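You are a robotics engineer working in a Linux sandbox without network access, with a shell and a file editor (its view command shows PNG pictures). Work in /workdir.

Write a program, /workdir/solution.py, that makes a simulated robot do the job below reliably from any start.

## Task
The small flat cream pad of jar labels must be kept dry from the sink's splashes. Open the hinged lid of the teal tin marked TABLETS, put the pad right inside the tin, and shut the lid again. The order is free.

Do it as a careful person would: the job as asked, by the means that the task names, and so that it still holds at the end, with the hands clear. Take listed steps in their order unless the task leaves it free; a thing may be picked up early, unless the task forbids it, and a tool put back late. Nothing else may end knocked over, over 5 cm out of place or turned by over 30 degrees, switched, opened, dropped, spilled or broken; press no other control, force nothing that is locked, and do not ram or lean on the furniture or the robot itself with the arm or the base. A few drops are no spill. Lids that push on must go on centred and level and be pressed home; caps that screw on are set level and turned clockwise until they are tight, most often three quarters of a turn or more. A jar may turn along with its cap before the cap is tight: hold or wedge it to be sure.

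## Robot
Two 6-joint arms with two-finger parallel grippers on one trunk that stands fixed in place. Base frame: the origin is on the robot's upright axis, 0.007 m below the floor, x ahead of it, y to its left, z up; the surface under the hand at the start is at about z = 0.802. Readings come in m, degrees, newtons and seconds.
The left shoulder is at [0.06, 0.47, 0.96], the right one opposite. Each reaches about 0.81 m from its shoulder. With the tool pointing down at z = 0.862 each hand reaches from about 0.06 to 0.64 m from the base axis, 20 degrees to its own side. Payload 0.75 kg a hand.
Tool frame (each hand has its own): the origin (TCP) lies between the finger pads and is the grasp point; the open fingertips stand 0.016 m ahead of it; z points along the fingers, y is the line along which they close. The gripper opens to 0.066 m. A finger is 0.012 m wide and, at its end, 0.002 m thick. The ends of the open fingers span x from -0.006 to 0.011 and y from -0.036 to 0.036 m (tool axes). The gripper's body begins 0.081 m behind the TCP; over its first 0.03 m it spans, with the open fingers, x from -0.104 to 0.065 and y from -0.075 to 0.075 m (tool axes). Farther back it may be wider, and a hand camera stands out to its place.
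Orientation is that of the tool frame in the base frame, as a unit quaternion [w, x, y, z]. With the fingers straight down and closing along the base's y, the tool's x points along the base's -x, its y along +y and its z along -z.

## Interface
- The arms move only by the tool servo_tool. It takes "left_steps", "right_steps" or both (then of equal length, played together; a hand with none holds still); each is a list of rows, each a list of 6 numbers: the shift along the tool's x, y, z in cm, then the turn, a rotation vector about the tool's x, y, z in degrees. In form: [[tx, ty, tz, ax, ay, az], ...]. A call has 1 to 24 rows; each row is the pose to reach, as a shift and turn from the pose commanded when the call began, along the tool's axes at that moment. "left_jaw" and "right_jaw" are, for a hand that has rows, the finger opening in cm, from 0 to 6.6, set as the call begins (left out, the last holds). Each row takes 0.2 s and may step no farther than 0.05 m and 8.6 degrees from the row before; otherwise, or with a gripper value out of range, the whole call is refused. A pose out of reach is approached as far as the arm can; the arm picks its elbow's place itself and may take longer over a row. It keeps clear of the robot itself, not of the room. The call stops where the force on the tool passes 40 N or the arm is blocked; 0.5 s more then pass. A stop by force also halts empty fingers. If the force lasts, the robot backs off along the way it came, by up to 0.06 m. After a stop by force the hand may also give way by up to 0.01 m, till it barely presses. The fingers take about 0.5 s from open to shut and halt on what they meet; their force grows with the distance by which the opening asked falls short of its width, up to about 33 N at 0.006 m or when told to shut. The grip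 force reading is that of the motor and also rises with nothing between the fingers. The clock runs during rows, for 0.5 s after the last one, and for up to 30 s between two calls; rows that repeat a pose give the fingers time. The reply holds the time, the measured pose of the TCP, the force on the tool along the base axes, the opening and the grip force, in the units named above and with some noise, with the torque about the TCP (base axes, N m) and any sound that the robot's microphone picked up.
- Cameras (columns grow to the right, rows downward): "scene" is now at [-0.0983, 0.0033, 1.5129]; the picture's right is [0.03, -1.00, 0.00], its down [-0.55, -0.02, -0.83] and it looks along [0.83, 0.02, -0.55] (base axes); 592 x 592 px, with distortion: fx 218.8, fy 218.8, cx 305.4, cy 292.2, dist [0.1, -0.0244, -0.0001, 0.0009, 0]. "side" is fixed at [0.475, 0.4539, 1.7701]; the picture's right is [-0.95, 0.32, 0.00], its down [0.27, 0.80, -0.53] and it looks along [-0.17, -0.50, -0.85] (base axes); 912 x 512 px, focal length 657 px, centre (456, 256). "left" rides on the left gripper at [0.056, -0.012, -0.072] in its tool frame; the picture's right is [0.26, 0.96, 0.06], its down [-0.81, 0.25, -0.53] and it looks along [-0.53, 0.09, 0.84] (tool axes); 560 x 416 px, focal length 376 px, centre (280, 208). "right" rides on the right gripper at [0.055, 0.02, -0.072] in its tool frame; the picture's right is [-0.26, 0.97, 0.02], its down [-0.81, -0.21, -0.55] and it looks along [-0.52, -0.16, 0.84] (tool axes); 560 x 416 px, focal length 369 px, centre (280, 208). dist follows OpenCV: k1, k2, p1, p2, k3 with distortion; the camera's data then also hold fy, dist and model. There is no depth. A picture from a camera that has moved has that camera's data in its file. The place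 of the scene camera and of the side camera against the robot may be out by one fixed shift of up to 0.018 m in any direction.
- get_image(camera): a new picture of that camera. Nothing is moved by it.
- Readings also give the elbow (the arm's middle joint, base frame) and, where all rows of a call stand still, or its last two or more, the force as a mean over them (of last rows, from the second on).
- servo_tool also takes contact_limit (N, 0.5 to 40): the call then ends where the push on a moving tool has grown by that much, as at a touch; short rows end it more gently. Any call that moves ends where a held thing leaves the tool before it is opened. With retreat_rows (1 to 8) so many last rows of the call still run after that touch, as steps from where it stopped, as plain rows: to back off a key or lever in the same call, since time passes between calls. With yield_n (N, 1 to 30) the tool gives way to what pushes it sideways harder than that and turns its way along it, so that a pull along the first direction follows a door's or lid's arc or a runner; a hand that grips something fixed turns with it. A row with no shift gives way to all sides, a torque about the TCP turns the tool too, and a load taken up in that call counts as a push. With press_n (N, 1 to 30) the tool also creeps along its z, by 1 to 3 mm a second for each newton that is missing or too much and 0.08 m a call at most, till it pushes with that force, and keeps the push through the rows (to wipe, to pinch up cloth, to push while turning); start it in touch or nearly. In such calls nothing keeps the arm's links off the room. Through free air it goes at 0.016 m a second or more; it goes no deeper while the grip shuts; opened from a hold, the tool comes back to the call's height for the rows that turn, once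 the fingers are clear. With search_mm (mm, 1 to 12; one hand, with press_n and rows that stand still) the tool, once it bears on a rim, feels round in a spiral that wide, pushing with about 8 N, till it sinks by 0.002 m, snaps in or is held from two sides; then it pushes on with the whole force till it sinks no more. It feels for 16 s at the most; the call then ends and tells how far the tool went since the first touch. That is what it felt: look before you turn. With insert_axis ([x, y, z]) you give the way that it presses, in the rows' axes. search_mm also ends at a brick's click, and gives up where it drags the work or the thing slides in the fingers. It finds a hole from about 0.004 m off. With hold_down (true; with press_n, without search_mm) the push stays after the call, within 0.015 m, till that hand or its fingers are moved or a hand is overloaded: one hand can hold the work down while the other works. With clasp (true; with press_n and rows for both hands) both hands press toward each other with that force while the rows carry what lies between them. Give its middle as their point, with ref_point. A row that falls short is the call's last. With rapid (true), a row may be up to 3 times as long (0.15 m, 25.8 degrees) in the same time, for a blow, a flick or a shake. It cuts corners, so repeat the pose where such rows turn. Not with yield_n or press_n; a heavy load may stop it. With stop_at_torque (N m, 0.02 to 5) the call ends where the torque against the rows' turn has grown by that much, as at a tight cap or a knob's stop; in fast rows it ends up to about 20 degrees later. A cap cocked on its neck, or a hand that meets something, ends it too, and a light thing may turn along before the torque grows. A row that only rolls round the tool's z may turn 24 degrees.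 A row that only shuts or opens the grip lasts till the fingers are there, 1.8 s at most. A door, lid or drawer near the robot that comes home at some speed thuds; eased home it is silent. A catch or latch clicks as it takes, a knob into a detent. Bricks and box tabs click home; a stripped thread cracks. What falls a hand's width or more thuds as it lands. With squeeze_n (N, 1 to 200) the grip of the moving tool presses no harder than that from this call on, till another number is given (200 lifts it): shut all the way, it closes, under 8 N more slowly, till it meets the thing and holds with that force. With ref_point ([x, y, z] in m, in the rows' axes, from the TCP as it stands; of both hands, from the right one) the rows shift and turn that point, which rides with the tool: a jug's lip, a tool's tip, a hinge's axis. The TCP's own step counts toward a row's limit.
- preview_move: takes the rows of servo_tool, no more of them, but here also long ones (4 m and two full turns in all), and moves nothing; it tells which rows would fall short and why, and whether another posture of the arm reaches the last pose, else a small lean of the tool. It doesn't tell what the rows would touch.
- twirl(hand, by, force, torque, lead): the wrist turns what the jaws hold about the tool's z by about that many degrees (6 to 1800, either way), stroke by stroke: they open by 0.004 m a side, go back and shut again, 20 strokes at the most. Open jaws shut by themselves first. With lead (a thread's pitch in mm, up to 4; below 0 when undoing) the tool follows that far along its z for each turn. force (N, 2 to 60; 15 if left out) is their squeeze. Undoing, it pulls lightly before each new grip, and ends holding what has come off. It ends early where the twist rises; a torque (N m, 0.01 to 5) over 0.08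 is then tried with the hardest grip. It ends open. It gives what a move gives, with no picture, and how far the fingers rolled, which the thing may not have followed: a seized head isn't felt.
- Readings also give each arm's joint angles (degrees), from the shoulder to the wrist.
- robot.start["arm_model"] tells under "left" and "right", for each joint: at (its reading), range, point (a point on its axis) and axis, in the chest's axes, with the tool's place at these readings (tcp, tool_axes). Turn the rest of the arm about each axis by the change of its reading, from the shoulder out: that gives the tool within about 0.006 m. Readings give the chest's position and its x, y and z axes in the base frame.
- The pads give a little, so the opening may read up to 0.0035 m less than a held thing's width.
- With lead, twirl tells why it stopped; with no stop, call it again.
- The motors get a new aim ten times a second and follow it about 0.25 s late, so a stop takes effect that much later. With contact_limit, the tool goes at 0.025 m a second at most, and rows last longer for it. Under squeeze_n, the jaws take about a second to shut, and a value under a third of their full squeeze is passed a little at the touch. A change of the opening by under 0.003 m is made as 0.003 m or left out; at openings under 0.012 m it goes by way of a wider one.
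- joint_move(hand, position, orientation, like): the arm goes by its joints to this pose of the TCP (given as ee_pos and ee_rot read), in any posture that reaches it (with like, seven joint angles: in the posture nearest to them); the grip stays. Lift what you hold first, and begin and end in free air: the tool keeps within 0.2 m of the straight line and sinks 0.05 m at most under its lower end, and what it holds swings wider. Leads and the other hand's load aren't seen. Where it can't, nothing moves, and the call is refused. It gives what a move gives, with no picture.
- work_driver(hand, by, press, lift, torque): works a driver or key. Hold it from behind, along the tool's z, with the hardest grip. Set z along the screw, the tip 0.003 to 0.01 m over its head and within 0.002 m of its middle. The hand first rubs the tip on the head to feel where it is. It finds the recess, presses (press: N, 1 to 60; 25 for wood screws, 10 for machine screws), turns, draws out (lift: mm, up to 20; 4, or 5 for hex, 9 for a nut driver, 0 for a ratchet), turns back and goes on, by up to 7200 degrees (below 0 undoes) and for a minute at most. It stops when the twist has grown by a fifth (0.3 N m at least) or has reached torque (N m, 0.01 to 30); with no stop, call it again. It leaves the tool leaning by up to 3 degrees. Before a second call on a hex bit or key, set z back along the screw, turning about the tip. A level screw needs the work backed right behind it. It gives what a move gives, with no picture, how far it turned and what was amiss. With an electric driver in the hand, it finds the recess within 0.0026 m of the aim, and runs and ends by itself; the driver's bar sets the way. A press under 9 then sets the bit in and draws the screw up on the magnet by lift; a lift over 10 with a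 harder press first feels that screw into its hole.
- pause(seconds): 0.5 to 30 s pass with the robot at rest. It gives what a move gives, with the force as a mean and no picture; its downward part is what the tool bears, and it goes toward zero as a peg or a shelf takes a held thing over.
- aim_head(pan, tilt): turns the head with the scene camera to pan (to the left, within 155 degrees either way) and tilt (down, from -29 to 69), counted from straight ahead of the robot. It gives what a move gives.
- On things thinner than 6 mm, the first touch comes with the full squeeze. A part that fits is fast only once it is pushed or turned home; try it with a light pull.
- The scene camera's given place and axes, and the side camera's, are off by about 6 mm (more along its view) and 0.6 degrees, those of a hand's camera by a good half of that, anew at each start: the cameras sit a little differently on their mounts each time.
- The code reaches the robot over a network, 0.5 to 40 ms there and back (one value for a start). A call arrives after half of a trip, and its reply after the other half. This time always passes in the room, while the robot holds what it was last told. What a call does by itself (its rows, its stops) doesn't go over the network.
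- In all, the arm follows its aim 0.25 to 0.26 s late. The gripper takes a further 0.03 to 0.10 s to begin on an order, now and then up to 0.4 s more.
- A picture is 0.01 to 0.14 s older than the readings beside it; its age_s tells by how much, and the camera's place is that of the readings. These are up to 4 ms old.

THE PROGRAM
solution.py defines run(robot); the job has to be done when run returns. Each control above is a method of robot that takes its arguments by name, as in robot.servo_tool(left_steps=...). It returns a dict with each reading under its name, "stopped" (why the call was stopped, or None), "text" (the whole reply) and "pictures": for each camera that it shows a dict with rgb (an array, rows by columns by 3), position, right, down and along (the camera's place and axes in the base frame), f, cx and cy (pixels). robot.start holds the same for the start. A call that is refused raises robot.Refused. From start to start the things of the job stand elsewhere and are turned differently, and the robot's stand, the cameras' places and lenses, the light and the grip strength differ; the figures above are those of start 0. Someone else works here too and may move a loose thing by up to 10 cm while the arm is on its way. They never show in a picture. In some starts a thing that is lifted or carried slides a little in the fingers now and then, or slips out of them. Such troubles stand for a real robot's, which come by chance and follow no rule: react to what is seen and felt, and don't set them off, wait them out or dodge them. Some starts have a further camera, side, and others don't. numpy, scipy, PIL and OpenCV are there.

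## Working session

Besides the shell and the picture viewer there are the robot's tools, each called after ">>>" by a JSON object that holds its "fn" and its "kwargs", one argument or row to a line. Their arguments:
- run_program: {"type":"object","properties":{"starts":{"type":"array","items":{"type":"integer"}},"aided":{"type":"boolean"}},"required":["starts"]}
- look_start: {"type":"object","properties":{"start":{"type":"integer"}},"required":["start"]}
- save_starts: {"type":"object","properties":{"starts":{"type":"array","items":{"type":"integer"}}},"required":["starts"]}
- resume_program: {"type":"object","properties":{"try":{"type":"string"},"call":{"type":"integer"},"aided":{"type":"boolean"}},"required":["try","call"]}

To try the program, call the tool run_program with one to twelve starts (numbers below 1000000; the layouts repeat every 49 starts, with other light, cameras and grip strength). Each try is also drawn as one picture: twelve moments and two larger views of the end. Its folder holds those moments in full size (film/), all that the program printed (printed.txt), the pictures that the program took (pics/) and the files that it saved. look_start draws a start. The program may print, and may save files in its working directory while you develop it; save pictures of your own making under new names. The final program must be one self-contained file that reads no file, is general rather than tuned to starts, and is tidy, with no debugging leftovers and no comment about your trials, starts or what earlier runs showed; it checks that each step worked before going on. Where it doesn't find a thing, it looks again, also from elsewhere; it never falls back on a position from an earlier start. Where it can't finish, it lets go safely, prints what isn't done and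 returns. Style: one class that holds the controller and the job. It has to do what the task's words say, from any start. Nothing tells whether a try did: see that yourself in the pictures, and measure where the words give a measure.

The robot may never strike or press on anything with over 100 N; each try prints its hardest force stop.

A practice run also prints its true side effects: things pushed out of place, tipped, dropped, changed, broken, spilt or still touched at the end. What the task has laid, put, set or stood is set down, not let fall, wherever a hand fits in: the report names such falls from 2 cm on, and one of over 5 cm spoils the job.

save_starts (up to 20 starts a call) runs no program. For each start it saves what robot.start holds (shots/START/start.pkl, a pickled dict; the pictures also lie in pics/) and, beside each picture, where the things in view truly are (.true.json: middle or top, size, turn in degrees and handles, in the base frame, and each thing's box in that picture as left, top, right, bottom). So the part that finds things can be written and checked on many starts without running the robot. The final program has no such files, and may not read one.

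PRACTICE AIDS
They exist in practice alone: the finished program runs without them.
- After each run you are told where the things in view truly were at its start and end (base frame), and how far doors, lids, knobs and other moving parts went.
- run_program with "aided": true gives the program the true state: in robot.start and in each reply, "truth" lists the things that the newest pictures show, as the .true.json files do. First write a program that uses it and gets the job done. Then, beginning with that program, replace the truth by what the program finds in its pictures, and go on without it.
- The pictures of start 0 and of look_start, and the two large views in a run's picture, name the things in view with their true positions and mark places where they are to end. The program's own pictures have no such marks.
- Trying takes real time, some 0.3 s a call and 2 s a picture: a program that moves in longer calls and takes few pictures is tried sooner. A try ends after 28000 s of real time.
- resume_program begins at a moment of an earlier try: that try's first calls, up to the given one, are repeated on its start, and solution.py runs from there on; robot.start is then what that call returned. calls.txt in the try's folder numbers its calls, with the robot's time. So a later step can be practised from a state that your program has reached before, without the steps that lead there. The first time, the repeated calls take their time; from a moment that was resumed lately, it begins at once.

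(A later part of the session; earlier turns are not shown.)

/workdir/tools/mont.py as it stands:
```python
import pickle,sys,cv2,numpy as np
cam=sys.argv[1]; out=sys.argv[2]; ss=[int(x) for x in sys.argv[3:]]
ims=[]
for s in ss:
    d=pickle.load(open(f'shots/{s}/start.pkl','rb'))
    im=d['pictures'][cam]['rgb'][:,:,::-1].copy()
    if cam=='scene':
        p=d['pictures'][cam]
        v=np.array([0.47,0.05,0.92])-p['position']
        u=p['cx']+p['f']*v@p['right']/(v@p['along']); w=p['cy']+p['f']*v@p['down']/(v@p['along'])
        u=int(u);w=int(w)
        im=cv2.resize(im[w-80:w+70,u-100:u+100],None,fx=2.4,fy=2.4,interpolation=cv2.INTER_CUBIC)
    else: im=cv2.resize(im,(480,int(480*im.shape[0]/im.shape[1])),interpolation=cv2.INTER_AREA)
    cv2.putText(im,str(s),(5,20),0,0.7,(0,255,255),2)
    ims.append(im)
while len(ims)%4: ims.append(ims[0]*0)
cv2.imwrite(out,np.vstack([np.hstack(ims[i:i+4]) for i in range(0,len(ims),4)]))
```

View /workdir/v/a.png

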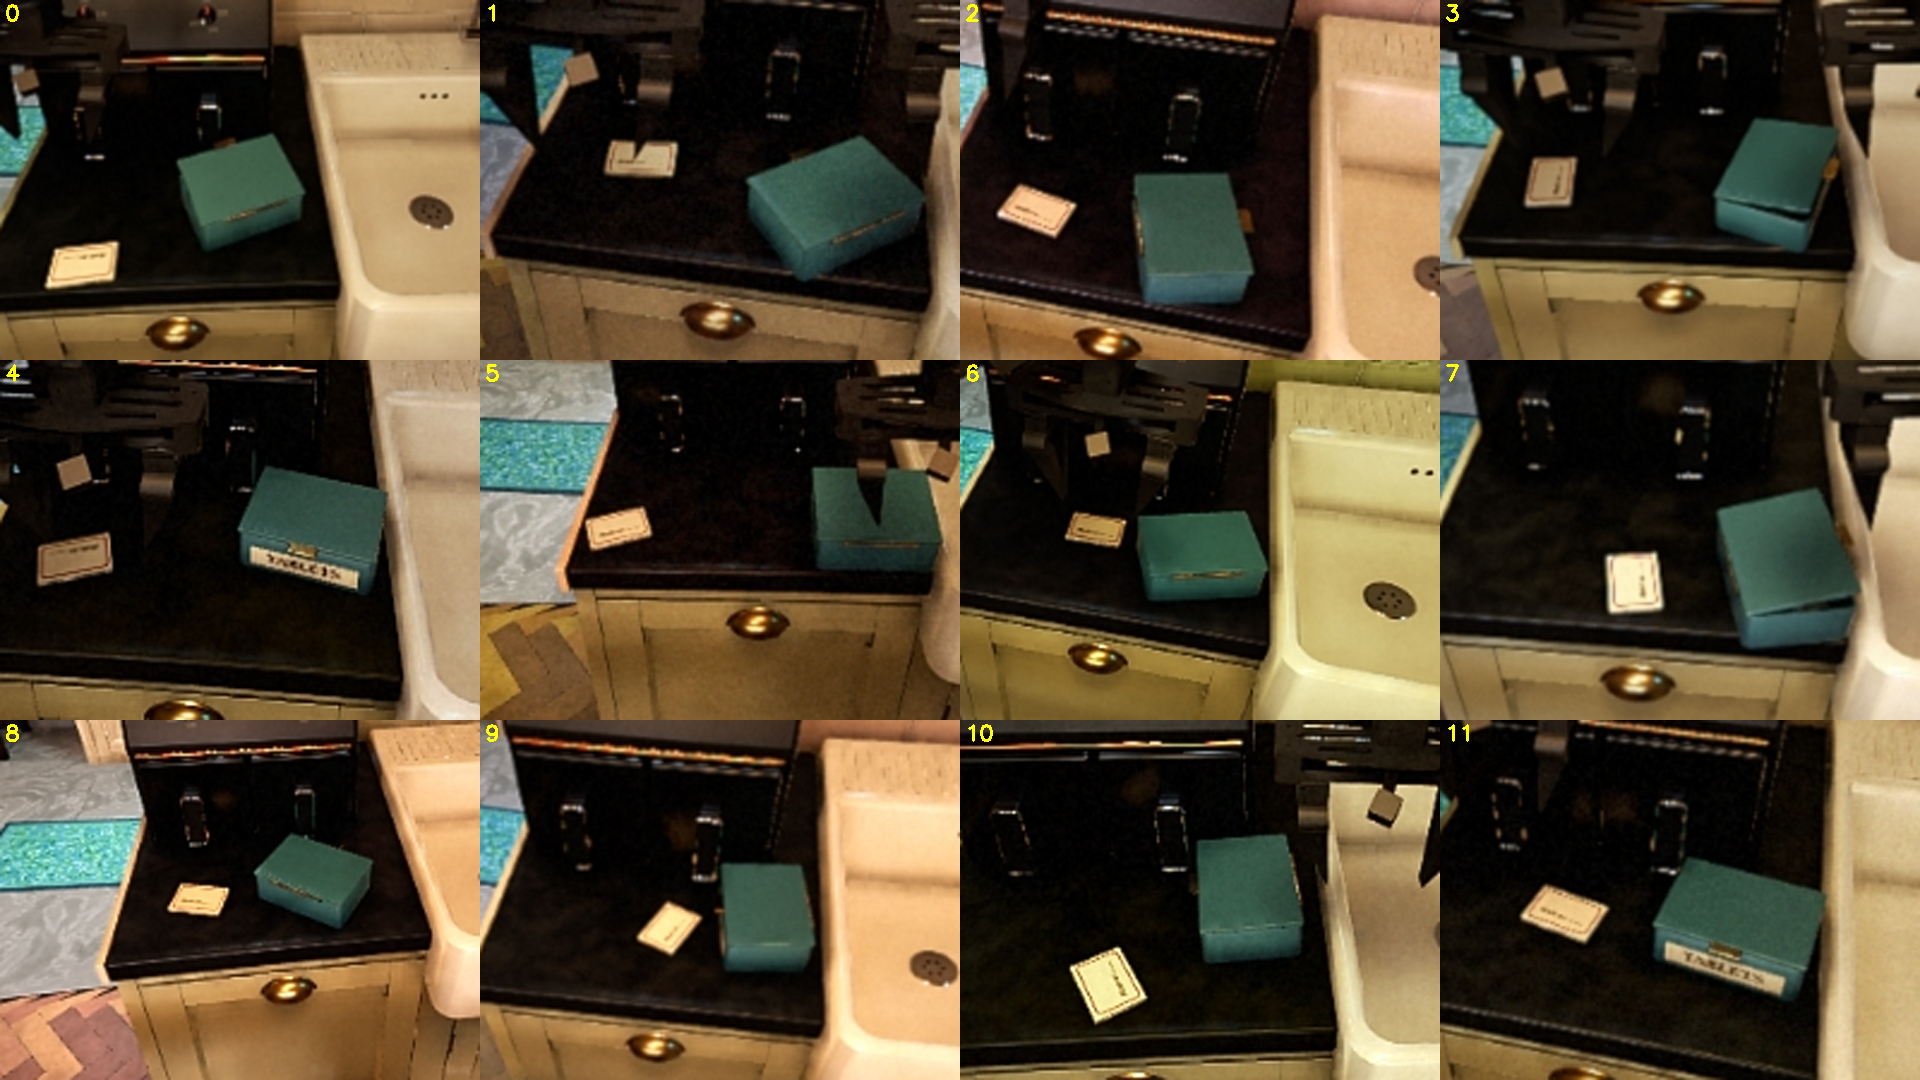

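View /workdir/v/b.png

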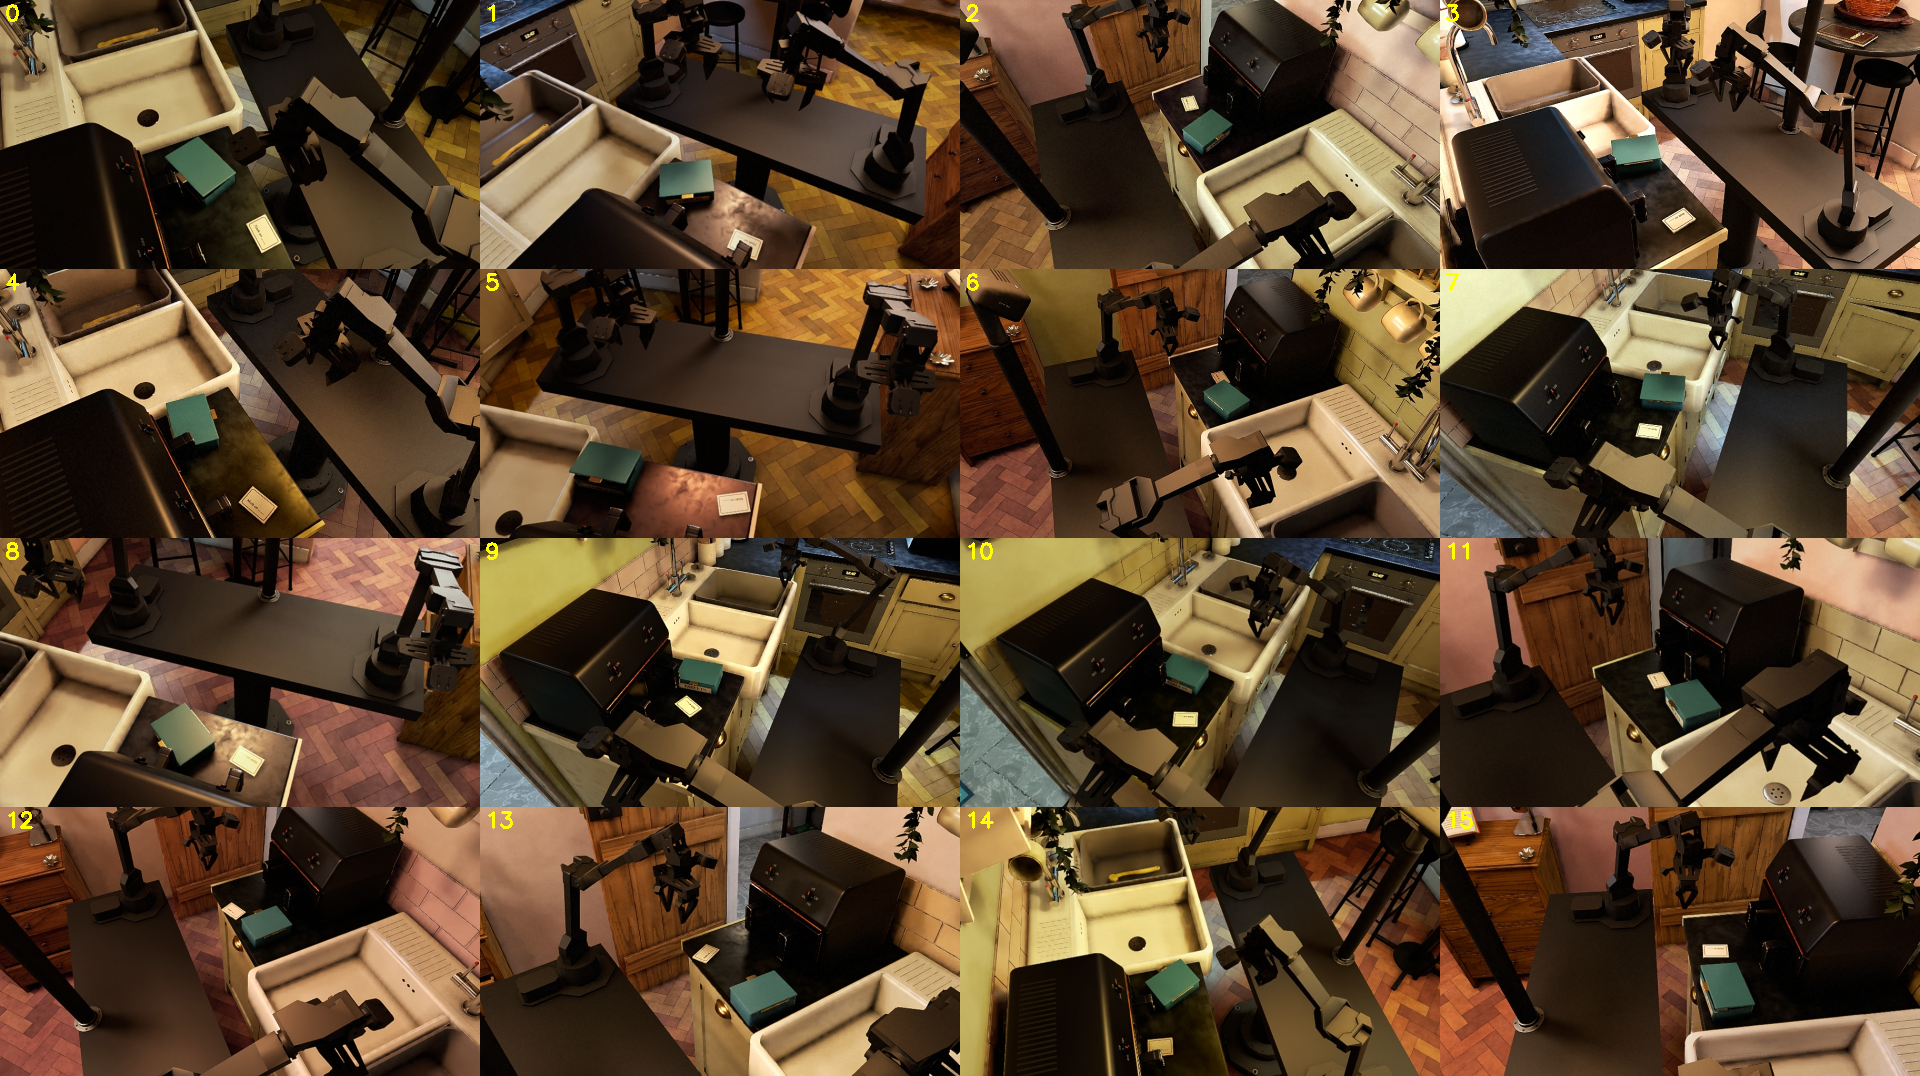

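```bash
cd /workdir; cat > tools/summ2.py <<'E'
import pickle,json,glob,os,sys
import numpy as np
for s in sorted(int(x) for x in os.listdir('shots')):
    d=pickle.load(open(f'shots/{s}/start.pkl','rb'))
    th={}
    for f in glob.glob(f'shots/{s}/pics/*.true.json'):
        for t in json.load(open(f))['things']:
            th[t['name']]=t
    t=th['tablets tin'];l=th['tablets tin lid'];p=th.get('pad of jar labels')
    h=np.array(l['handles'][0])-l['pivot']
    fr=[th[k]['handles'][0][:2] for k in th if 'fryer drawer' in k]
    print(s,'side' in d['pictures'],'tin',t['centre'],'front %4.0f'%np.degrees(np.arctan2(h[1],h[0])),'lid',l['now'],'pad',p and (p['centre'][:2],p['yaw']),fr, set(th)-{'tablets tin','tablets tin lid','pad of jar labels','left fryer dial','right fryer dial','left fryer drawer','right fryer drawer','washing-up bowl','dishwasher tablet','air fryer','tap spout'} or '')
E
python3 tools/summ2.py
```

```text
0 True tin [0.441, 0.045, 0.942] front   25 lid 12.1 pad ([0.339, 0.244], 99.0) [[0.502, 0.269], [0.513, 0.094]] 
1 True tin [0.448, -0.071, 0.929] front   33 lid -0.0 pad ([0.53, 0.151], -88.0) [] 
2 True tin [0.373, 0.052, 0.937] front  -71 lid -0.0 pad ([0.382, 0.239], -98.0) [[0.474, 0.263], [0.487, 0.088]] 
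3 True tin [0.468, -0.055, 0.934] front -108 lid 9.2 pad ([0.479, 0.232], 6.0) [] 
4 True tin [0.511, -0.038, 0.933] front  167 lid -0.0 pad ([0.471, 0.234], 108.0) [] 
5 True tin [0.49, -0.15, 0.944] front    0 lid 14.1 pad ([0.5, 0.191], -69.0) [] 
6 True tin [0.454, 0.043, 0.932] front   21 lid -0.0 pad ([0.489, 0.196], -87.0) [[0.543, 0.123]] 
7 True tin [0.43, -0.069, 0.933] front  -77 lid 10.7 pad ([0.422, 0.088], 11.0) [] 
8 True tin [0.516, -0.066, 0.94] front  -36 lid -0.0 pad ([0.524, 0.116], -106.0) [] 
9 True tin [0.473, -0.035, 0.935] front  100 lid -0.0 pad ([0.453, 0.09], -21.0) [[0.509, 0.228]] 
10 True tin [0.49, -0.016, 0.93] front   93 lid -0.0 pad ([0.391, 0.134], 28.0) [] 
11 True tin [0.447, -0.018, 0.925] front  169 lid -0.0 pad ([0.451, 0.171], -103.0) [[0.504, 0.242], [0.503, 0.067]] 
12 True tin [0.463, 0.053, 0.928] front   94 lid 0.0 pad ([0.395, 0.199], -67.0) [[0.568, 0.261], [0.57, 0.086]] 
13 True tin [0.416, -0.04, 0.932] front   82 lid -0.0 pad ([0.415, 0.239], 21.0) [] 
14 True tin [0.476, 0.005, 0.931] front  -66 lid -0.0 pad ([0.562, 0.2], 171.0) [] 
15 True tin [0.366, -0.022, 0.932] front -172 lid 8.5 pad ([0.368, 0.159], 175.0) [[0.49, 0.045], [0.485, 0.22]] 
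16 True tin [0.482, 0.064, 0.934] front  126 lid 0.0 pad ([0.484, 0.274], -179.0) [[0.567, 0.13], [0.557, 0.305]] 
17 True tin [0.419, -0.018, 0.925] front -169 lid 14.5 pad ([0.421, 0.242], 123.0) [[0.495, 0.204], [0.492, 0.029]] 
18 True tin [0.347, 0.005, 0.94] front    2 lid 13.9 pad ([0.354, 0.302], 91.0) [[0.46, 0.264], [0.477, 0.09]] 
19 True tin [0.491, 0.019, 0.928] front  161 lid 11.5 pad ([0.4, 0.183], -90.0) [[0.448, 0.238], [0.556, 0.101]] 
20 True tin [0.466, -0.044, 0.942] front -113 lid -0.0 pad ([0.551, 0.076], -39.0) [] 
21 True tin [0.385, -0.004, 0.942] front  133 lid 12.8 pad ([0.459, 0.118], 107.0) [[0.512, 0.19], [0.508, 0.015]] 
22 True tin [0.43, 0.066, 0.941] front  -82 lid -0.0 pad ([0.422, 0.223], -79.0) [[0.499, 0.162], [0.484, 0.336]] 
23 True tin [0.389, -0.003, 0.932] front   92 lid 10.5 pad ([0.385, 0.211], -15.0) [[0.516, 0.219], [0.516, 0.044]] 
24 True tin [0.43, 0.061, 0.929] front  153 lid -0.0 pad ([0.323, 0.265], 10.0) [[0.499, 0.318], [0.51, 0.144]] 
25 True tin [0.396, 0.044, 0.929] front -138 lid -0.0 pad ([0.394, 0.271], 159.0) [[0.513, 0.28], [0.523, 0.105]] 
26 True tin [0.384, 0.06, 0.929] front  154 lid 0.0 pad ([0.354, 0.299], -131.0) [[0.486, 0.242], [0.486, 0.067]] 
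27 True tin [0.528, -0.09, 0.943] front  -19 lid -0.0 pad ([0.497, 0.12], 154.0) [] 
28 True tin [0.488, -0.033, 0.939] front   71 lid -0.0 pad ([0.476, 0.164], 168.0) [] 
29 True tin [0.362, 0.067, 0.934] front  -83 lid -0.0 pad ([0.439, 0.32], -46.0) [[0.46, 0.298], [0.478, 0.124]] 
30 True tin [0.372, -0.086, 0.937] front    7 lid 8.2 pad ([0.416, 0.078], 52.0) [[0.493, -0.047]] 
31 True tin [0.431, 0.092, 0.926] front  109 lid -0.0 pad ([0.39, 0.334], -54.0) [[0.495, 0.323], [0.515, 0.149]] 
32 True tin [0.409, 0.03, 0.935] front  113 lid 14.7 pad ([0.408, 0.168], 147.0) [[0.526, 0.284], [0.547, 0.11]] 
33 True tin [0.431, 0.013, 0.927] front  166 lid 15.0 pad ([0.427, 0.175], 109.0) [] 
34 True tin [0.534, -0.007, 0.931] front -100 lid 0.0 pad ([0.449, 0.193], -72.0) [] 
35 True tin [0.469, 0.027, 0.94] front -150 lid 16.5 pad ([0.408, 0.257], 154.0) [[0.518, 0.29], [0.538, 0.116]] 
36 True tin [0.393, 0.034, 0.934] front  -90 lid 7.7 pad ([0.405, 0.268], -48.0) [[0.517, 0.216], [0.51, 0.041]] 
37 True tin [0.394, -0.035, 0.942] front -178 lid -0.0 pad ([0.374, 0.172], 18.0) [[0.503, 0.223]] 
38 True tin [0.537, -0.029, 0.937] front  131 lid 14.2 pad ([0.433, 0.03], 55.0) [[0.435, 0.21]] 
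39 True tin [0.448, -0.019, 0.926] front  173 lid 15.0 pad ([0.471, 0.137], -72.0) [] 
40 True tin [0.518, -0.073, 0.931] front -175 lid 11.9 pad ([0.448, 0.148], -22.0) [] 
41 True tin [0.448, -0.012, 0.93] front   78 lid 10.5 pad ([0.5, 0.103], 151.0) [] 
42 True tin [0.516, 0.046, 0.926] front -155 lid -0.0 pad ([0.54, 0.267], -117.0) [] 
43 True tin [0.414, -0.042, 0.926] front -137 lid 0.0 pad ([0.422, 0.123], -107.0) [[0.549, -0.001]] 
44 True tin [0.466, -0.004, 0.93] front -115 lid -0.0 pad ([0.415, 0.16], -62.0) [] 
45 True tin [0.477, -0.002, 0.943] front -152 lid 6.1 pad ([0.54, 0.207], 47.0) [] 
46 True tin [0.472, 0.049, 0.942] front   98 lid -0.0 pad ([0.436, 0.262], 170.0) [[0.51, 0.147], [0.498, 0.321]] 
47 True tin [0.451, -0.089, 0.928] front  -35 lid -0.0 pad ([0.423, 0.13], -8.0) [[0.53, 0.163], [0.529, -0.012]] 
48 True tin [0.384, 0.138, 0.933] front -162 lid -0.0 pad ([0.353, 0.354], -53.0) [[0.518, 0.336]] 
```

```bash
cd /workdir; python3 tools/mont.py left v/a.png 0 1 2 3 4 6 11 12 13 14 15 16 17 18 19 21; python3 - <<'E'
import pickle,cv2,numpy as np,json
ims=[]
for s in [0,1,3,5,8,9,14,4]:
    d=pickle.load(open(f'shots/{s}/start.pkl','rb'))
    t=[t for t in json.load(open(f'shots/{s}/pics/000_side.true.json'))['things'] if t['name']=='tablets tin'][0]
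    b=t['box']; u=(b[0]+b[2])//2; v=(b[1]+b[3])//2-10
    im=cv2.copyMakeBorder(d['pictures']['side']['rgb'][:,:,::-1],100,100,100,100,0)
    im=cv2.resize(im[v+20:v+180,u+20:u+180],None,fx=3,fy=3,interpolation=cv2.INTER_CUBIC)
    ims.append((255*(im/255.)**0.6).astype(np.uint8))
cv2.imwrite('v/b.png',np.vstack([np.hstack(ims[:4]),np.hstack(ims[4:])]))
E
```

```text
(no output)
```

View /workdir/v/a.png

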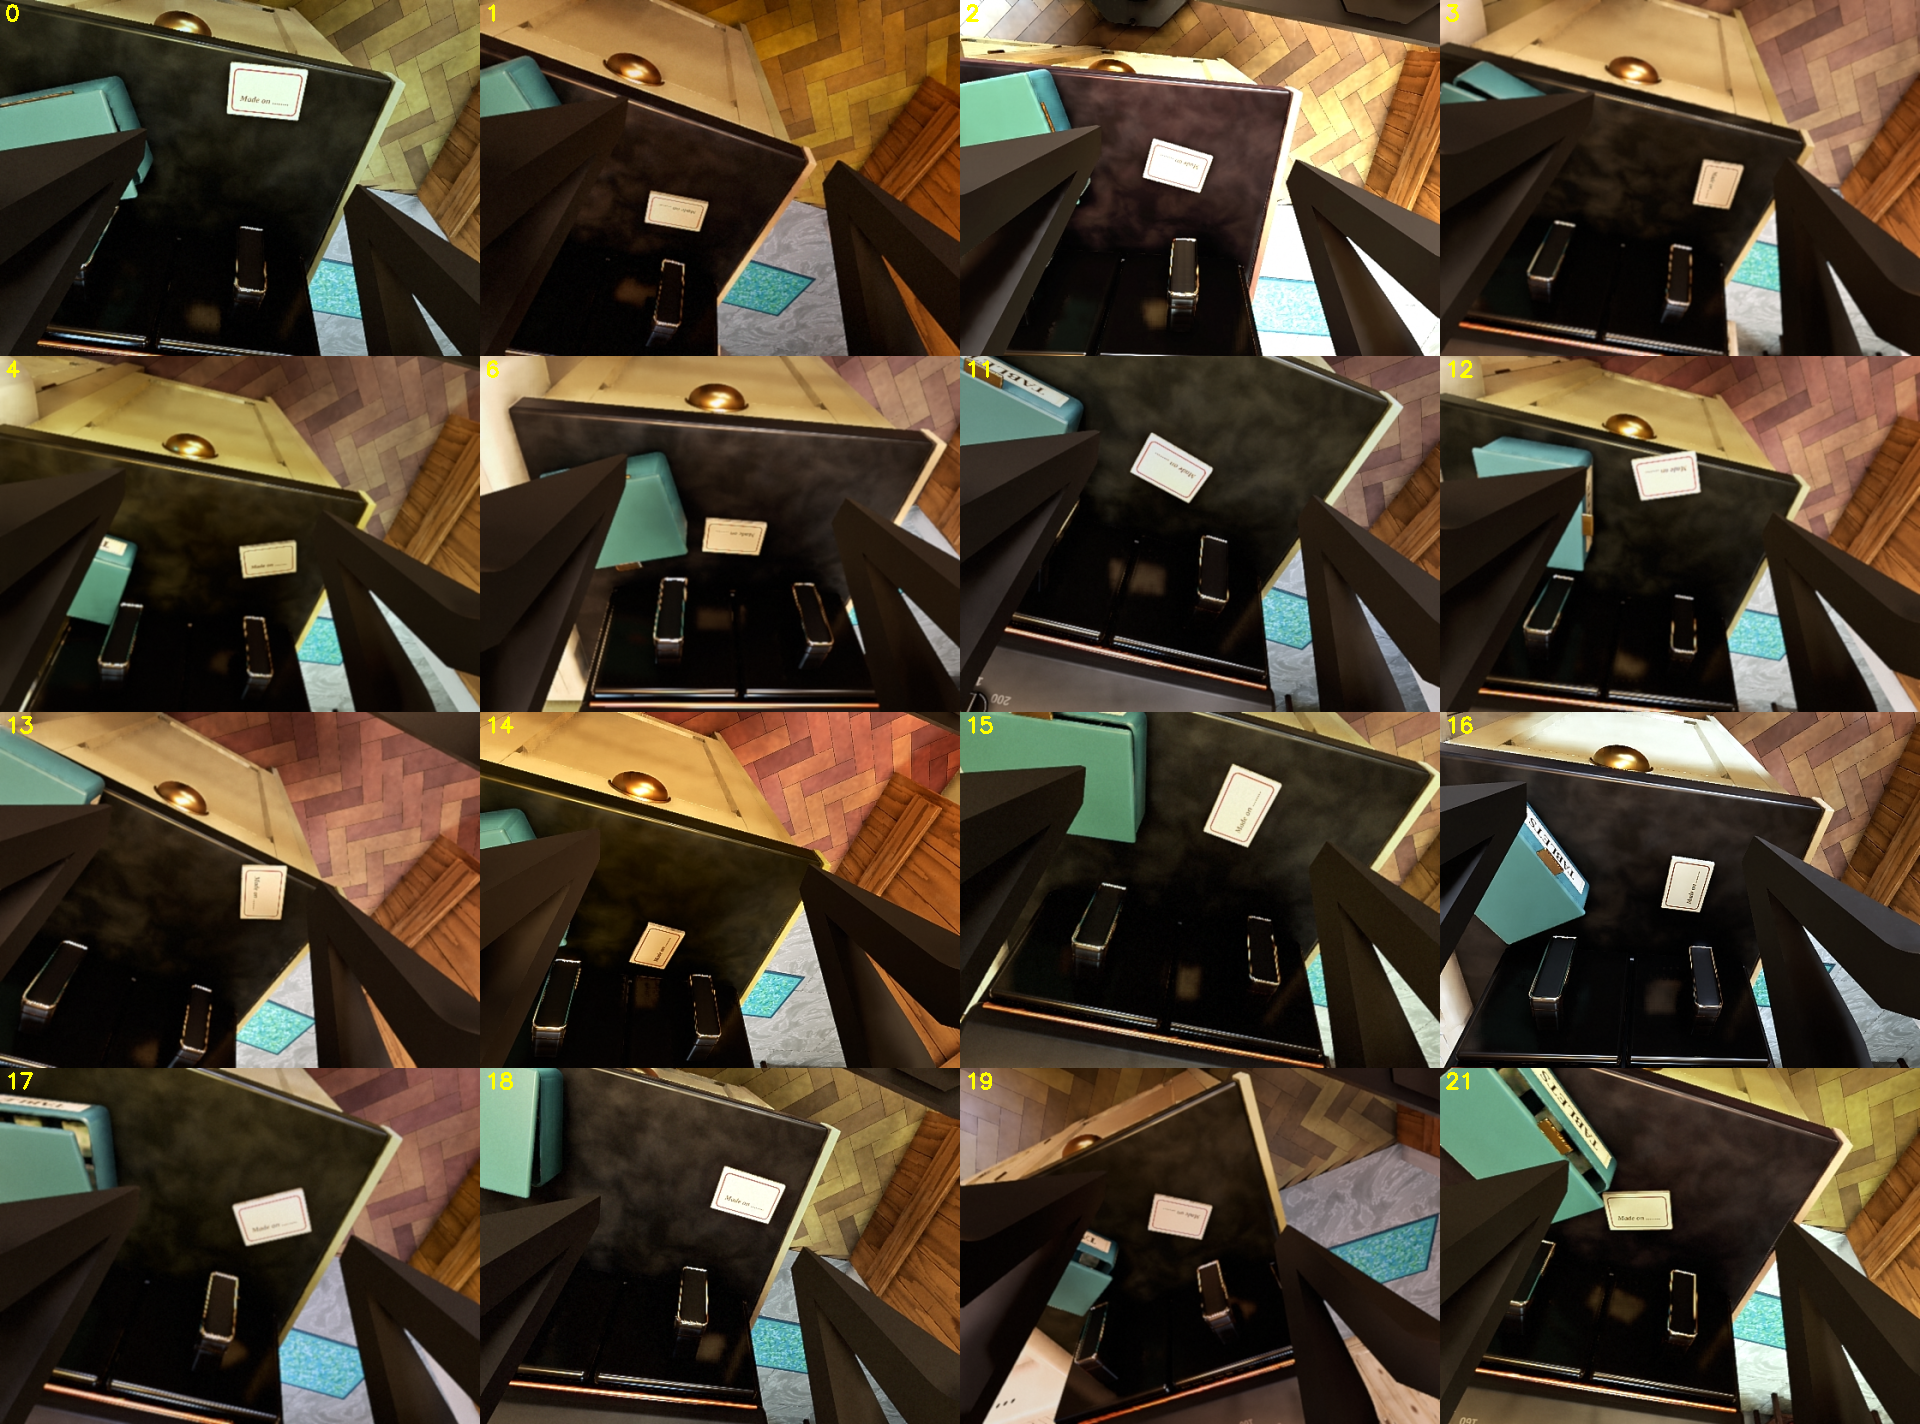

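View /workdir/v/b.png

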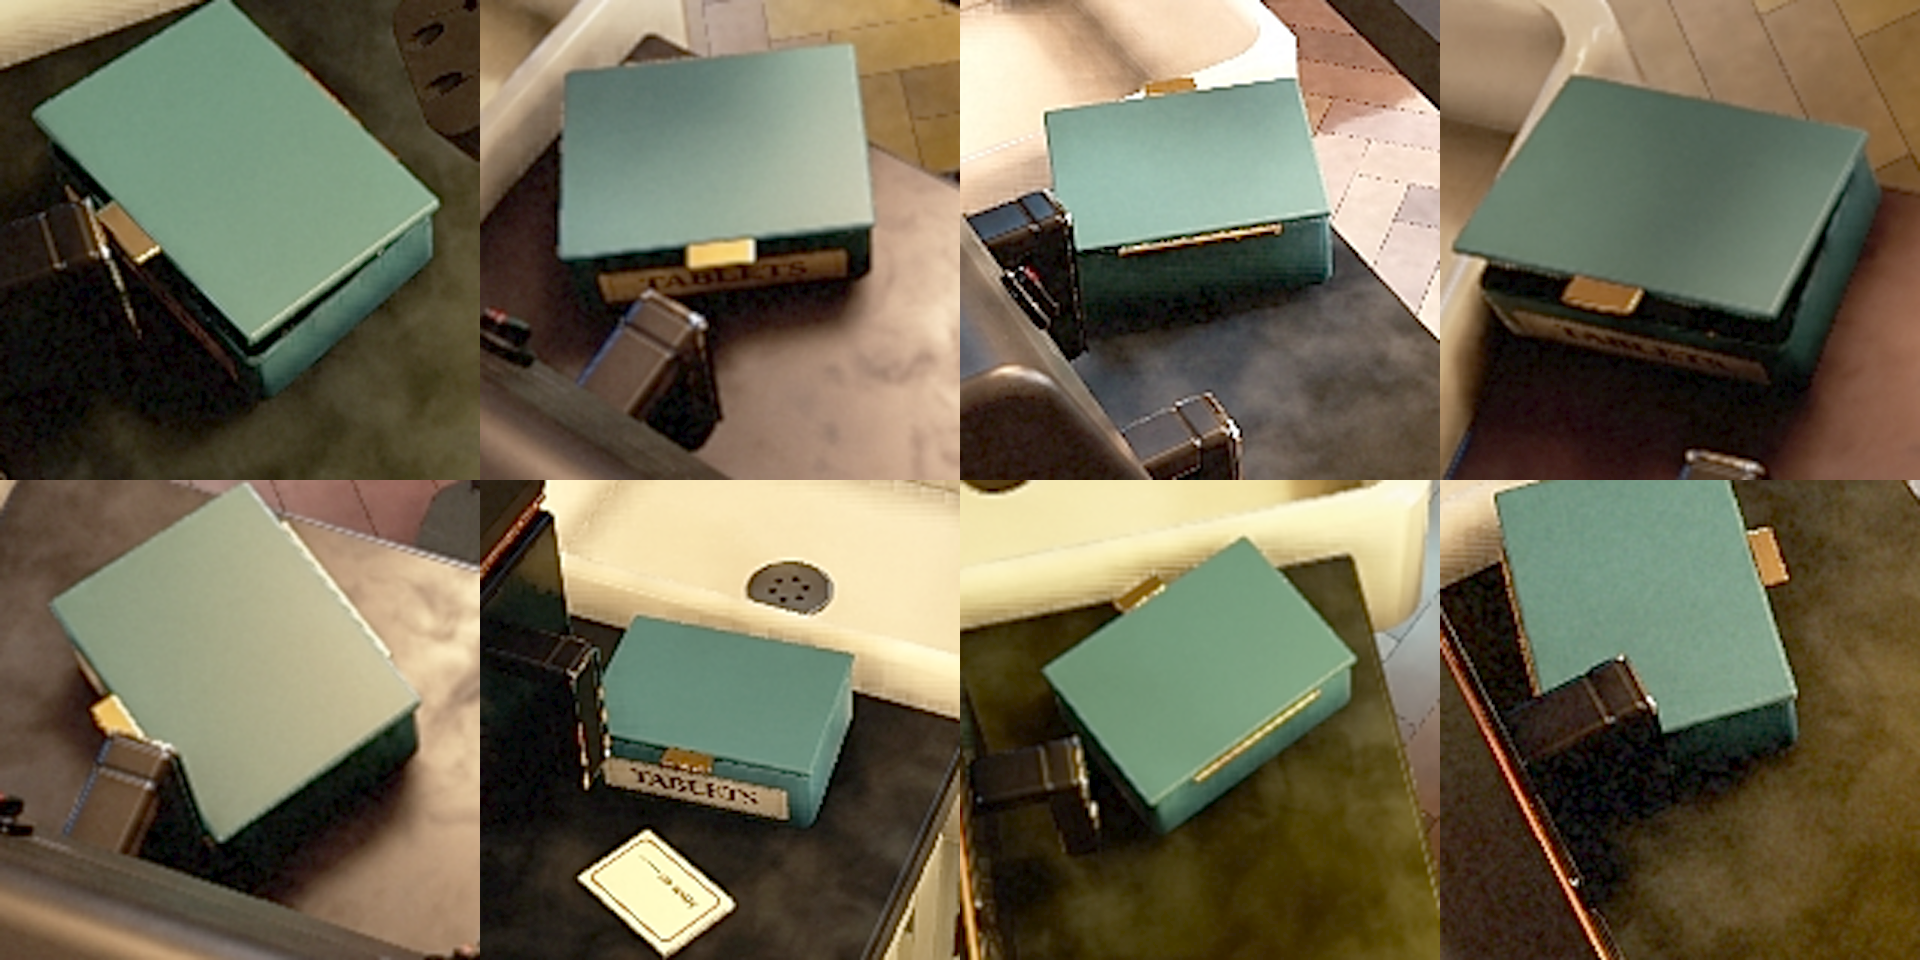

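```bash
cd /workdir; cat > tools/base.py <<'E'
import numpy as np, pickle, cv2, time
from scipy.spatial.transform import Rotation as Rot
np.set_printoptions(precision=4, suppress=True, linewidth=160)
def q2R(q): return Rot.from_quat([q[1],q[2],q[3],q[0]]).as_matrix()
def R2q(R):
    q=Rot.from_matrix(R).as_quat(); return [float(q[3]),float(q[0]),float(q[1]),float(q[2])]
def unit(v): v=np.asarray(v,float); return v/np.linalg.norm(v)
def toolR(az,tilt,roll=0):
    R=np.array([[-1,0,0],[0,1,0],[0,0,-1.]])
    return Rot.from_euler('z',az,degrees=True).as_matrix()@Rot.from_euler('y',-tilt,degrees=True).as_matrix()@R@Rot.from_euler('z',roll,degrees=True).as_matrix()
class X:
    def __init__(s,robot):
        s.r=robot; s.last=robot.start; s.log=[robot.start]
        s.cmd={h:s.pose(h) for h in('left','right')}
        s.truth={}
        s.note(robot.start)
    def note(s,r):
        for t in (r.get('truth') or []):
            if isinstance(t,dict): s.truth[t['name']]=t
    def pose(s,h): return np.array(s.last[h+'_ee_pos']),q2R(s.last[h+'_ee_rot'])
    def call(s,name,**k):
        t=time.time()
        r=getattr(s.r,name)(**k)
        if 'left_ee_pos' in r: s.last=r
        s.note(r); r['_call']=(name,k); s.log.append(r); r['_dt']=time.time()-t
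        return r
    def path(s,h,poses,jaw=None,hold=0,v=0.03,w=6,**k):
        p,R=s.cmd[h]; pts=[]
        for p1,R1 in poses:
            rv=Rot.from_matrix(R.T@R1).as_rotvec()
            n=max(1,int(np.ceil(max(np.linalg.norm(p1-p)/v,np.degrees(np.linalg.norm(rv))/w))))
            for i in range(1,n+1): pts.append((p+(p1-p)*i/n,R@Rot.from_rotvec(rv*i/n).as_matrix()))
            p,R=np.array(p1),R1
        pts+=[pts[-1]]*hold
        while pts:
            ch,pts=pts[:24],pts[24:]
            p0,R0=s.cmd[h]
            rows=[[float(x) for x in np.r_[R0.T@(p-p0)*100,Rot.from_matrix(R0.T@R).as_rotvec(degrees=True)]] for p,R in ch]
            a={h+'_steps':rows}
            if jaw is not None: a[h+'_jaw']=jaw
            r=s.call('servo_tool',**a,**k)
            s.cmd[h]=ch[-1]
            if r['stopped']:
                print('STOP',r['stopped']); s.cmd[h]=s.pose(h); break
        p,R=s.pose(h)
        print(h,'at',p,'err mm',(p-poses[-1][0])*1000,'deg',Rot.from_matrix(R@poses[-1][1].T).as_rotvec(degrees=True),'F',r[h+'_force'],'w',r[h+'_gripper_width'],r[h+'_grasp_force'],'q',r[h+'_joint angles'])
        return r
    def go(s,h,p,R,**k): return s.path(h,[(np.array(p,float),R)],**k)
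    def pic(s,c): return s.call('get_image',camera=c)
    def save(s): pickle.dump(s.log,open('log.pkl','wb'))
E
cat tools/base.py - > solution.py <<'E'
def run(robot):
    x=X(robot)
    try:
        print(robot.start.get('truth'))
        print([a for a in dir(robot) if not a.startswith('_')])
        r=x.go('left',[0.25,0.13,1.12],toolR(-90,90,0))
        print(r['text'],list(r),list(r.get('pictures',{})),r['_dt'])
        r=x.pic('scene');print(r['text'],list(r),list(r['pictures']),r['_dt'])
        r=x.call('preview_move',left_steps=[[0,0,60,0,0,0]]);print(r['text'],list(r))
        x.go('right',[0.25,-0.2,1.12],toolR(90,70,0))
        x.pic('right');x.pic('left');x.pic('scene')
        x.go('left',[0.25,0.0,1.08],toolR(0,0,0))
        x.pic('right');x.pic('scene')
        x.go('left',[0.25,0.0,1.08],toolR(-90,0,0))
        x.pic('right');x.pic('scene')
        x.go('left',[0.25,0.0,1.08],toolR(-90,0,0),jaw=0,hold=4)
        x.pic('right');x.pic('left')
        x.go('left',[0.25,0.0,1.08],toolR(-90,0,0),jaw=3,hold=4)
        x.pic('left')
    finally: x.save()
E
```

```text
(no output)
```

>>> {"fn": "run_program", "kwargs": {
  "starts": [4],
  "aided": true
}}

```text
start 4: the program ran to its end; ended at 21 s after 18 calls; force stops 0; side effects: none; picture: runs/004_start4/film.png
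truly, at the start (base frame, m): tablets tin lid middle [0.51, -0.037, 0.962], turned to -0.0 degrees (shut 0.0, open 100.0); pad of jar labels middle [0.471, 0.234, 0.911], turned 108.0 degrees; tablets tin middle [0.511, -0.038, 0.933], turned -103.0 degrees; right fryer dial middle [0.624, 0.049, 1.156], turned to 0.0 degrees (shut 0.0, open 240.0); left fryer dial middle [0.626, 0.224, 1.156], turned to 0.0 degrees (shut 0.0, open 240.0)
truly, at the end (base frame, m): tablets tin lid middle [0.51, -0.037, 0.962], turned to -0.0 degrees (shut 0.0, open 100.0); pad of jar labels middle [0.471, 0.234, 0.911], turned 108.0 degrees; tablets tin middle [0.511, -0.038, 0.933], turned -103.0 degrees; right fryer dial middle [0.624, 0.049, 1.156], turned to 0.0 degrees (shut 0.0, open 240.0); right fryer drawer middle [0.666, 0.048, 0.985], slid to 0.0 (shut 0.0, open 0.2); left fryer dial middle [0.626, 0.224, 1.156], turned to 0.0 degrees (shut 0.0, open 240.0)
truly, parts that move: tablets tin lid turns from 0 (shut) to 100 (open) degrees: -0 at the start, -0 to -0 on the way, -0 at the end; right fryer dial turns from 0 (shut) to 240 (open) degrees: 0 at the start, 0 to 0 on the way, 0 at the end; left fryer dial turns from 0 (shut) to 240 (open) degrees: 0 at the start, 0 to 0 on the way, 0 at the end; right fryer drawer slides from 0 (shut) to 200 (open) mm: 0 at the start, 0 to 0 on the way, 0 at the end
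.5, -3.2, 7.6] w 0.0659 0.2 q [36.5, -17.1, 0.0, 134.6, 109.1, 58.2, -123.9]
time_s: 4.8
left_ee_pos: [0.249, 0.1304, 1.1262]
left_ee_rot: [0.505, 0.502, 0.496, -0.497]
left_force: [0.5, -3.2, 7.6]
left_torque: [0.3, -0.07, 0.25]
left_gripper_width: 0.0659
left_grasp_force: 0.2
left_joint angles: [36.5, -17.1, 0.0, 134.6, 109.1, 58.2, -123.9]
left_elbow: [0.0351, 0.4879, 1.264]
right_ee_pos: [0.3001, -0.4703, 1.1573]
right_ee_rot: [-0.004, 0.0, 1.0, 0.0]
right_force: [0.1, 0.2, -1.7]
right_torque: [0.01, -0.34, -0.04]
right_gripper_width: 0.0659
right_grasp_force: 0.1
right_joint angles: [-0.1, -19.3, 0.0, 91.0, 0.0, 108.9, -0.2]
right_elbow: [0.0169, -0.47, 1.2631]
left joints allow a turn about the tool's z of: [50.0, -300.0]
chest position: [-0.0002, -0.0, 0.9599]
chest axes: [[1.0, 0.0, 0.0], [0.0, 1.0, 0.0], [0.0, 0.0, 1.0]]
head pan, tilt: [3.6, 29.3] ['stopped', 'text', 'time_s', 'left_ee_pos', 'left_ee_rot', 'left_force', 'left_torque', 'left_gripper_width', 'left_grasp_force', 'left_joint angles', 'left_elbow', 'right_ee_pos', 'right_ee_rot', 'right_force', 'right_torque', 'right_gripper_width', 'right_grasp_force', 'right_joint angles', 'right_elbow', "left joints allow a turn about the tool's z of", 'chest position', 'chest axes', 'head pan, tilt', 'truth', 'pictures', '_call', '_dt'] [] 5.539039611816406
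taken ['stopped', 'text', 'taken', 'truth', 'pictures', '_call', '_dt'] ['scene'] 0.800523042678833
left hand would fall short: row 1 (row 1: the arm is stretched; short by 0.19 m and 0.0 degrees; no clear posture reaches the last pose from here) ['stopped', 'text', 'left hand would fall short', 'truth', 'pictures', '_call', '_dt']
right at [ 0.2486 -0.2022  1.1217] err mm [-1.4 -2.2  1.7] deg [-0.4406 -0.7432  0.0729] F [2.3, -2.2, 7.1] w 0.0659 0.0 q [23.3, -28.2, 0.0, 129.9, 72.7, 64.1, -94.2]
left at [0.2488 0.0016 1.0817] err mm [-1.2  1.6  1.7] deg [-0.1146 -0.4584 -0.4584] F [-11.9, 27.4, -16.3] w 0.0659 0.1 q [68.2, 37.1, 0.0, 29.7, -0.4, 112.9, 67.6]
left at [0.2502 0.     1.0801] err mm [0.2 0.  0.1] deg [ 0.081  -0.2431  0.3242] F [-5.4, 14.0, -8.1] w 0.0659 0.2 q [68.1, 38.4, 0.0, 27.6, -0.4, 114.0, -21.7]
left at [ 0.2502 -0.0002  1.081 ] err mm [ 0.2 -0.2  1. ] deg [ 0.081  -0.2431 -0.    ] F [6.0, -14.1, 11.4] w 0.0 15.7 q [68.1, 38.7, 0.0, 26.9, -0.4, 114.5, -22.1]
left at [ 0.2506 -0.0001  1.0805] err mm [ 0.6 -0.1  0.5] deg [ 0.2431 -0.4052 -0.    ] F [6.0, -14.0, 11.3] w 0.03 0.1 q [68.1, 38.7, 0.0, 27.1, -0.5, 114.4, -22.1]
```

```bash
cd /workdir; ls runs/004_start4 runs/004_start4/pics runs/004_start4/film; cat runs/004_start4/calls.txt | cut -c1-200; head -c 2500 runs/004_start4/printed.txt
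```

```text
runs/004_start4:
calls.txt
film
film.png
log.pkl
pics
printed.txt
solution.py

runs/004_start4/film:
00_0s.png
01_0s.png
02_5s.png
03_5s.png
04_9s.png
05_9s.png
06_14s.png
07_14s.png
08_18s.png
09_18s.png
10_21s.png
11_21s.png

runs/004_start4/pics:
000_left.json
000_left.png
000_right.json
000_right.png
000_scene.json
000_scene.png
000_side.json
000_side.png
002_scene.json
002_scene.png
005_right.json
005_right.png
006_left.json
006_left.png
007_scene.json
007_scene.png
009_right.json
009_right.png
010_scene.json
010_scene.png
012_right.json
012_right.png
013_scene.json
013_scene.png
015_right.json
015_right.png
016_left.json
016_left.png
018_left.json
018_left.png
1 4.8 s servo_tool
2 4.8 s get_image
3 4.8 s preview_move
4 9.1 s servo_tool
5 9.2 s get_image
6 9.2 s get_image
7 9.2 s get_image
8 13.7 s servo_tool
9 13.7 s get_image
10 13.8 s get_image
11 17.5 s servo_tool
12 17.5 s get_image
13 17.5 s get_image
14 19.5 s servo_tool
15 19.5 s get_image
16 19.5 s get_image
17 21.3 s servo_tool
18 21.3 s get_image
[{'name': 'tablets tin lid', 'centre': [0.51, -0.037, 0.962], 'handles': [[0.45, -0.023, 0.962]], 'moves': 'turns', 'axis': [0.23, 0.97, 0.0], 'pivot': [0.567, -0.051, 0.959], 'now': -0.0, 'shut_open': [0.0, 100.0]}, {'name': 'pad of jar labels', 'centre': [0.471, 0.234, 0.911], 'size': [0.08, 0.055, 0.006], 'yaw': 108.0, 'tilt': 0, 'foot_top_z': [0.908, 0.914]}, {'name': 'tablets tin', 'centre': [0.511, -0.038, 0.933], 'size': [0.15, 0.11, 0.05], 'yaw': -103.0, 'tilt': 0, 'foot_top_z': [0.908, 0.958]}, {'name': 'right fryer dial', 'centre': [0.624, 0.049, 1.156], 'handles': [[0.621, 0.049, 1.157]], 'moves': 'turns', 'axis': [0.92, -0.01, -0.39], 'pivot': [0.629, 0.049, 1.154], 'now': 0.0, 'shut_open': [0.0, 240.0]}, {'name': 'left fryer dial', 'centre':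 [0.626, 0.224, 1.156], 'handles': [[0.623, 0.224, 1.157]], 'moves': 'turns', 'axis': [0.92, -0.01, -0.39], 'pivot': [0.631, 0.224, 1.154], 'now': 0.0, 'shut_open': [0.0, 240.0]}]
['Refused', 'start']
left at [0.249  0.1304 1.1262] err mm [-1.   0.4  6.2] deg [-0.2292 -0.8021  0.1146] F [0.5, -3.2, 7.6] w 0.0659 0.2 q [36.5, -17.1, 0.0, 134.6, 109.1, 58.2, -123.9]
time_s: 4.8
left_ee_pos: [0.249, 0.1304, 1.1262]
left_ee_rot: [0.505, 0.502, 0.496, -0.497]
left_force: [0.5, -3.2, 7.6]
left_torque: [0.3, -0.07, 0.25]
left_gripper_width: 0.0659
left_grasp_force: 0.2
left_joint angles: [36.5, -17.1, 0.0, 134.6, 109.1, 58.2, -123.9]
left_elbow: [0.0351, 0.4879, 1.264]
right_ee_pos: [0.3001, -0.4703, 1.1573]
right_ee_rot: [-0.004, 0.0, 1.0, 0.0]
right_force: [0.1, 0.2, -1.7]
right_torque: [0.01, -0.34, -0.04]
right_gripper_width: 0.0659
right_grasp_force: 0.1
right_joint angles: [-0.1, -19.3, 0.0, 91.0, 0.0, 108.9, -0.2]
right_elbow: [0.0169, -0.47, 1.2631]
left joints allow a turn about the tool's z of: [50.0, -300.0]
chest position: [-0.0002, -0.0, 0.9599]
chest axes: [[1.0, 0.0, 0.0], [0.0, 1.0, 0.0], [0.0, 0.0, 1.0]]
head pan, tilt: [3.6, 29.3] ['stopped', 'text', 'time_s', 'left_ee_pos', 'left_ee_rot', 'left_force', 'left_torque', 'left_gripper_width', 'left_grasp_force', 'left_joint angles', 'left_elbow', 'right_ee_pos', 'right_ee_rot', 'right_force', 'right_torque', 'right_gripper_width', 'right_grasp_force', 'right_joint angles', 'right_elbow', "left joints allow a turn about the tool's z of", 'chest position', 'chest axes', 'head pan, tilt', 'truth', 'pictures', '_call', '_dt'] [] 5.539039611816406
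taken ['stopped', 'text', 'taken', 'truth', 'pictures', '_call', '_dt'] ['scene'] 0.800523042678833
left han
```

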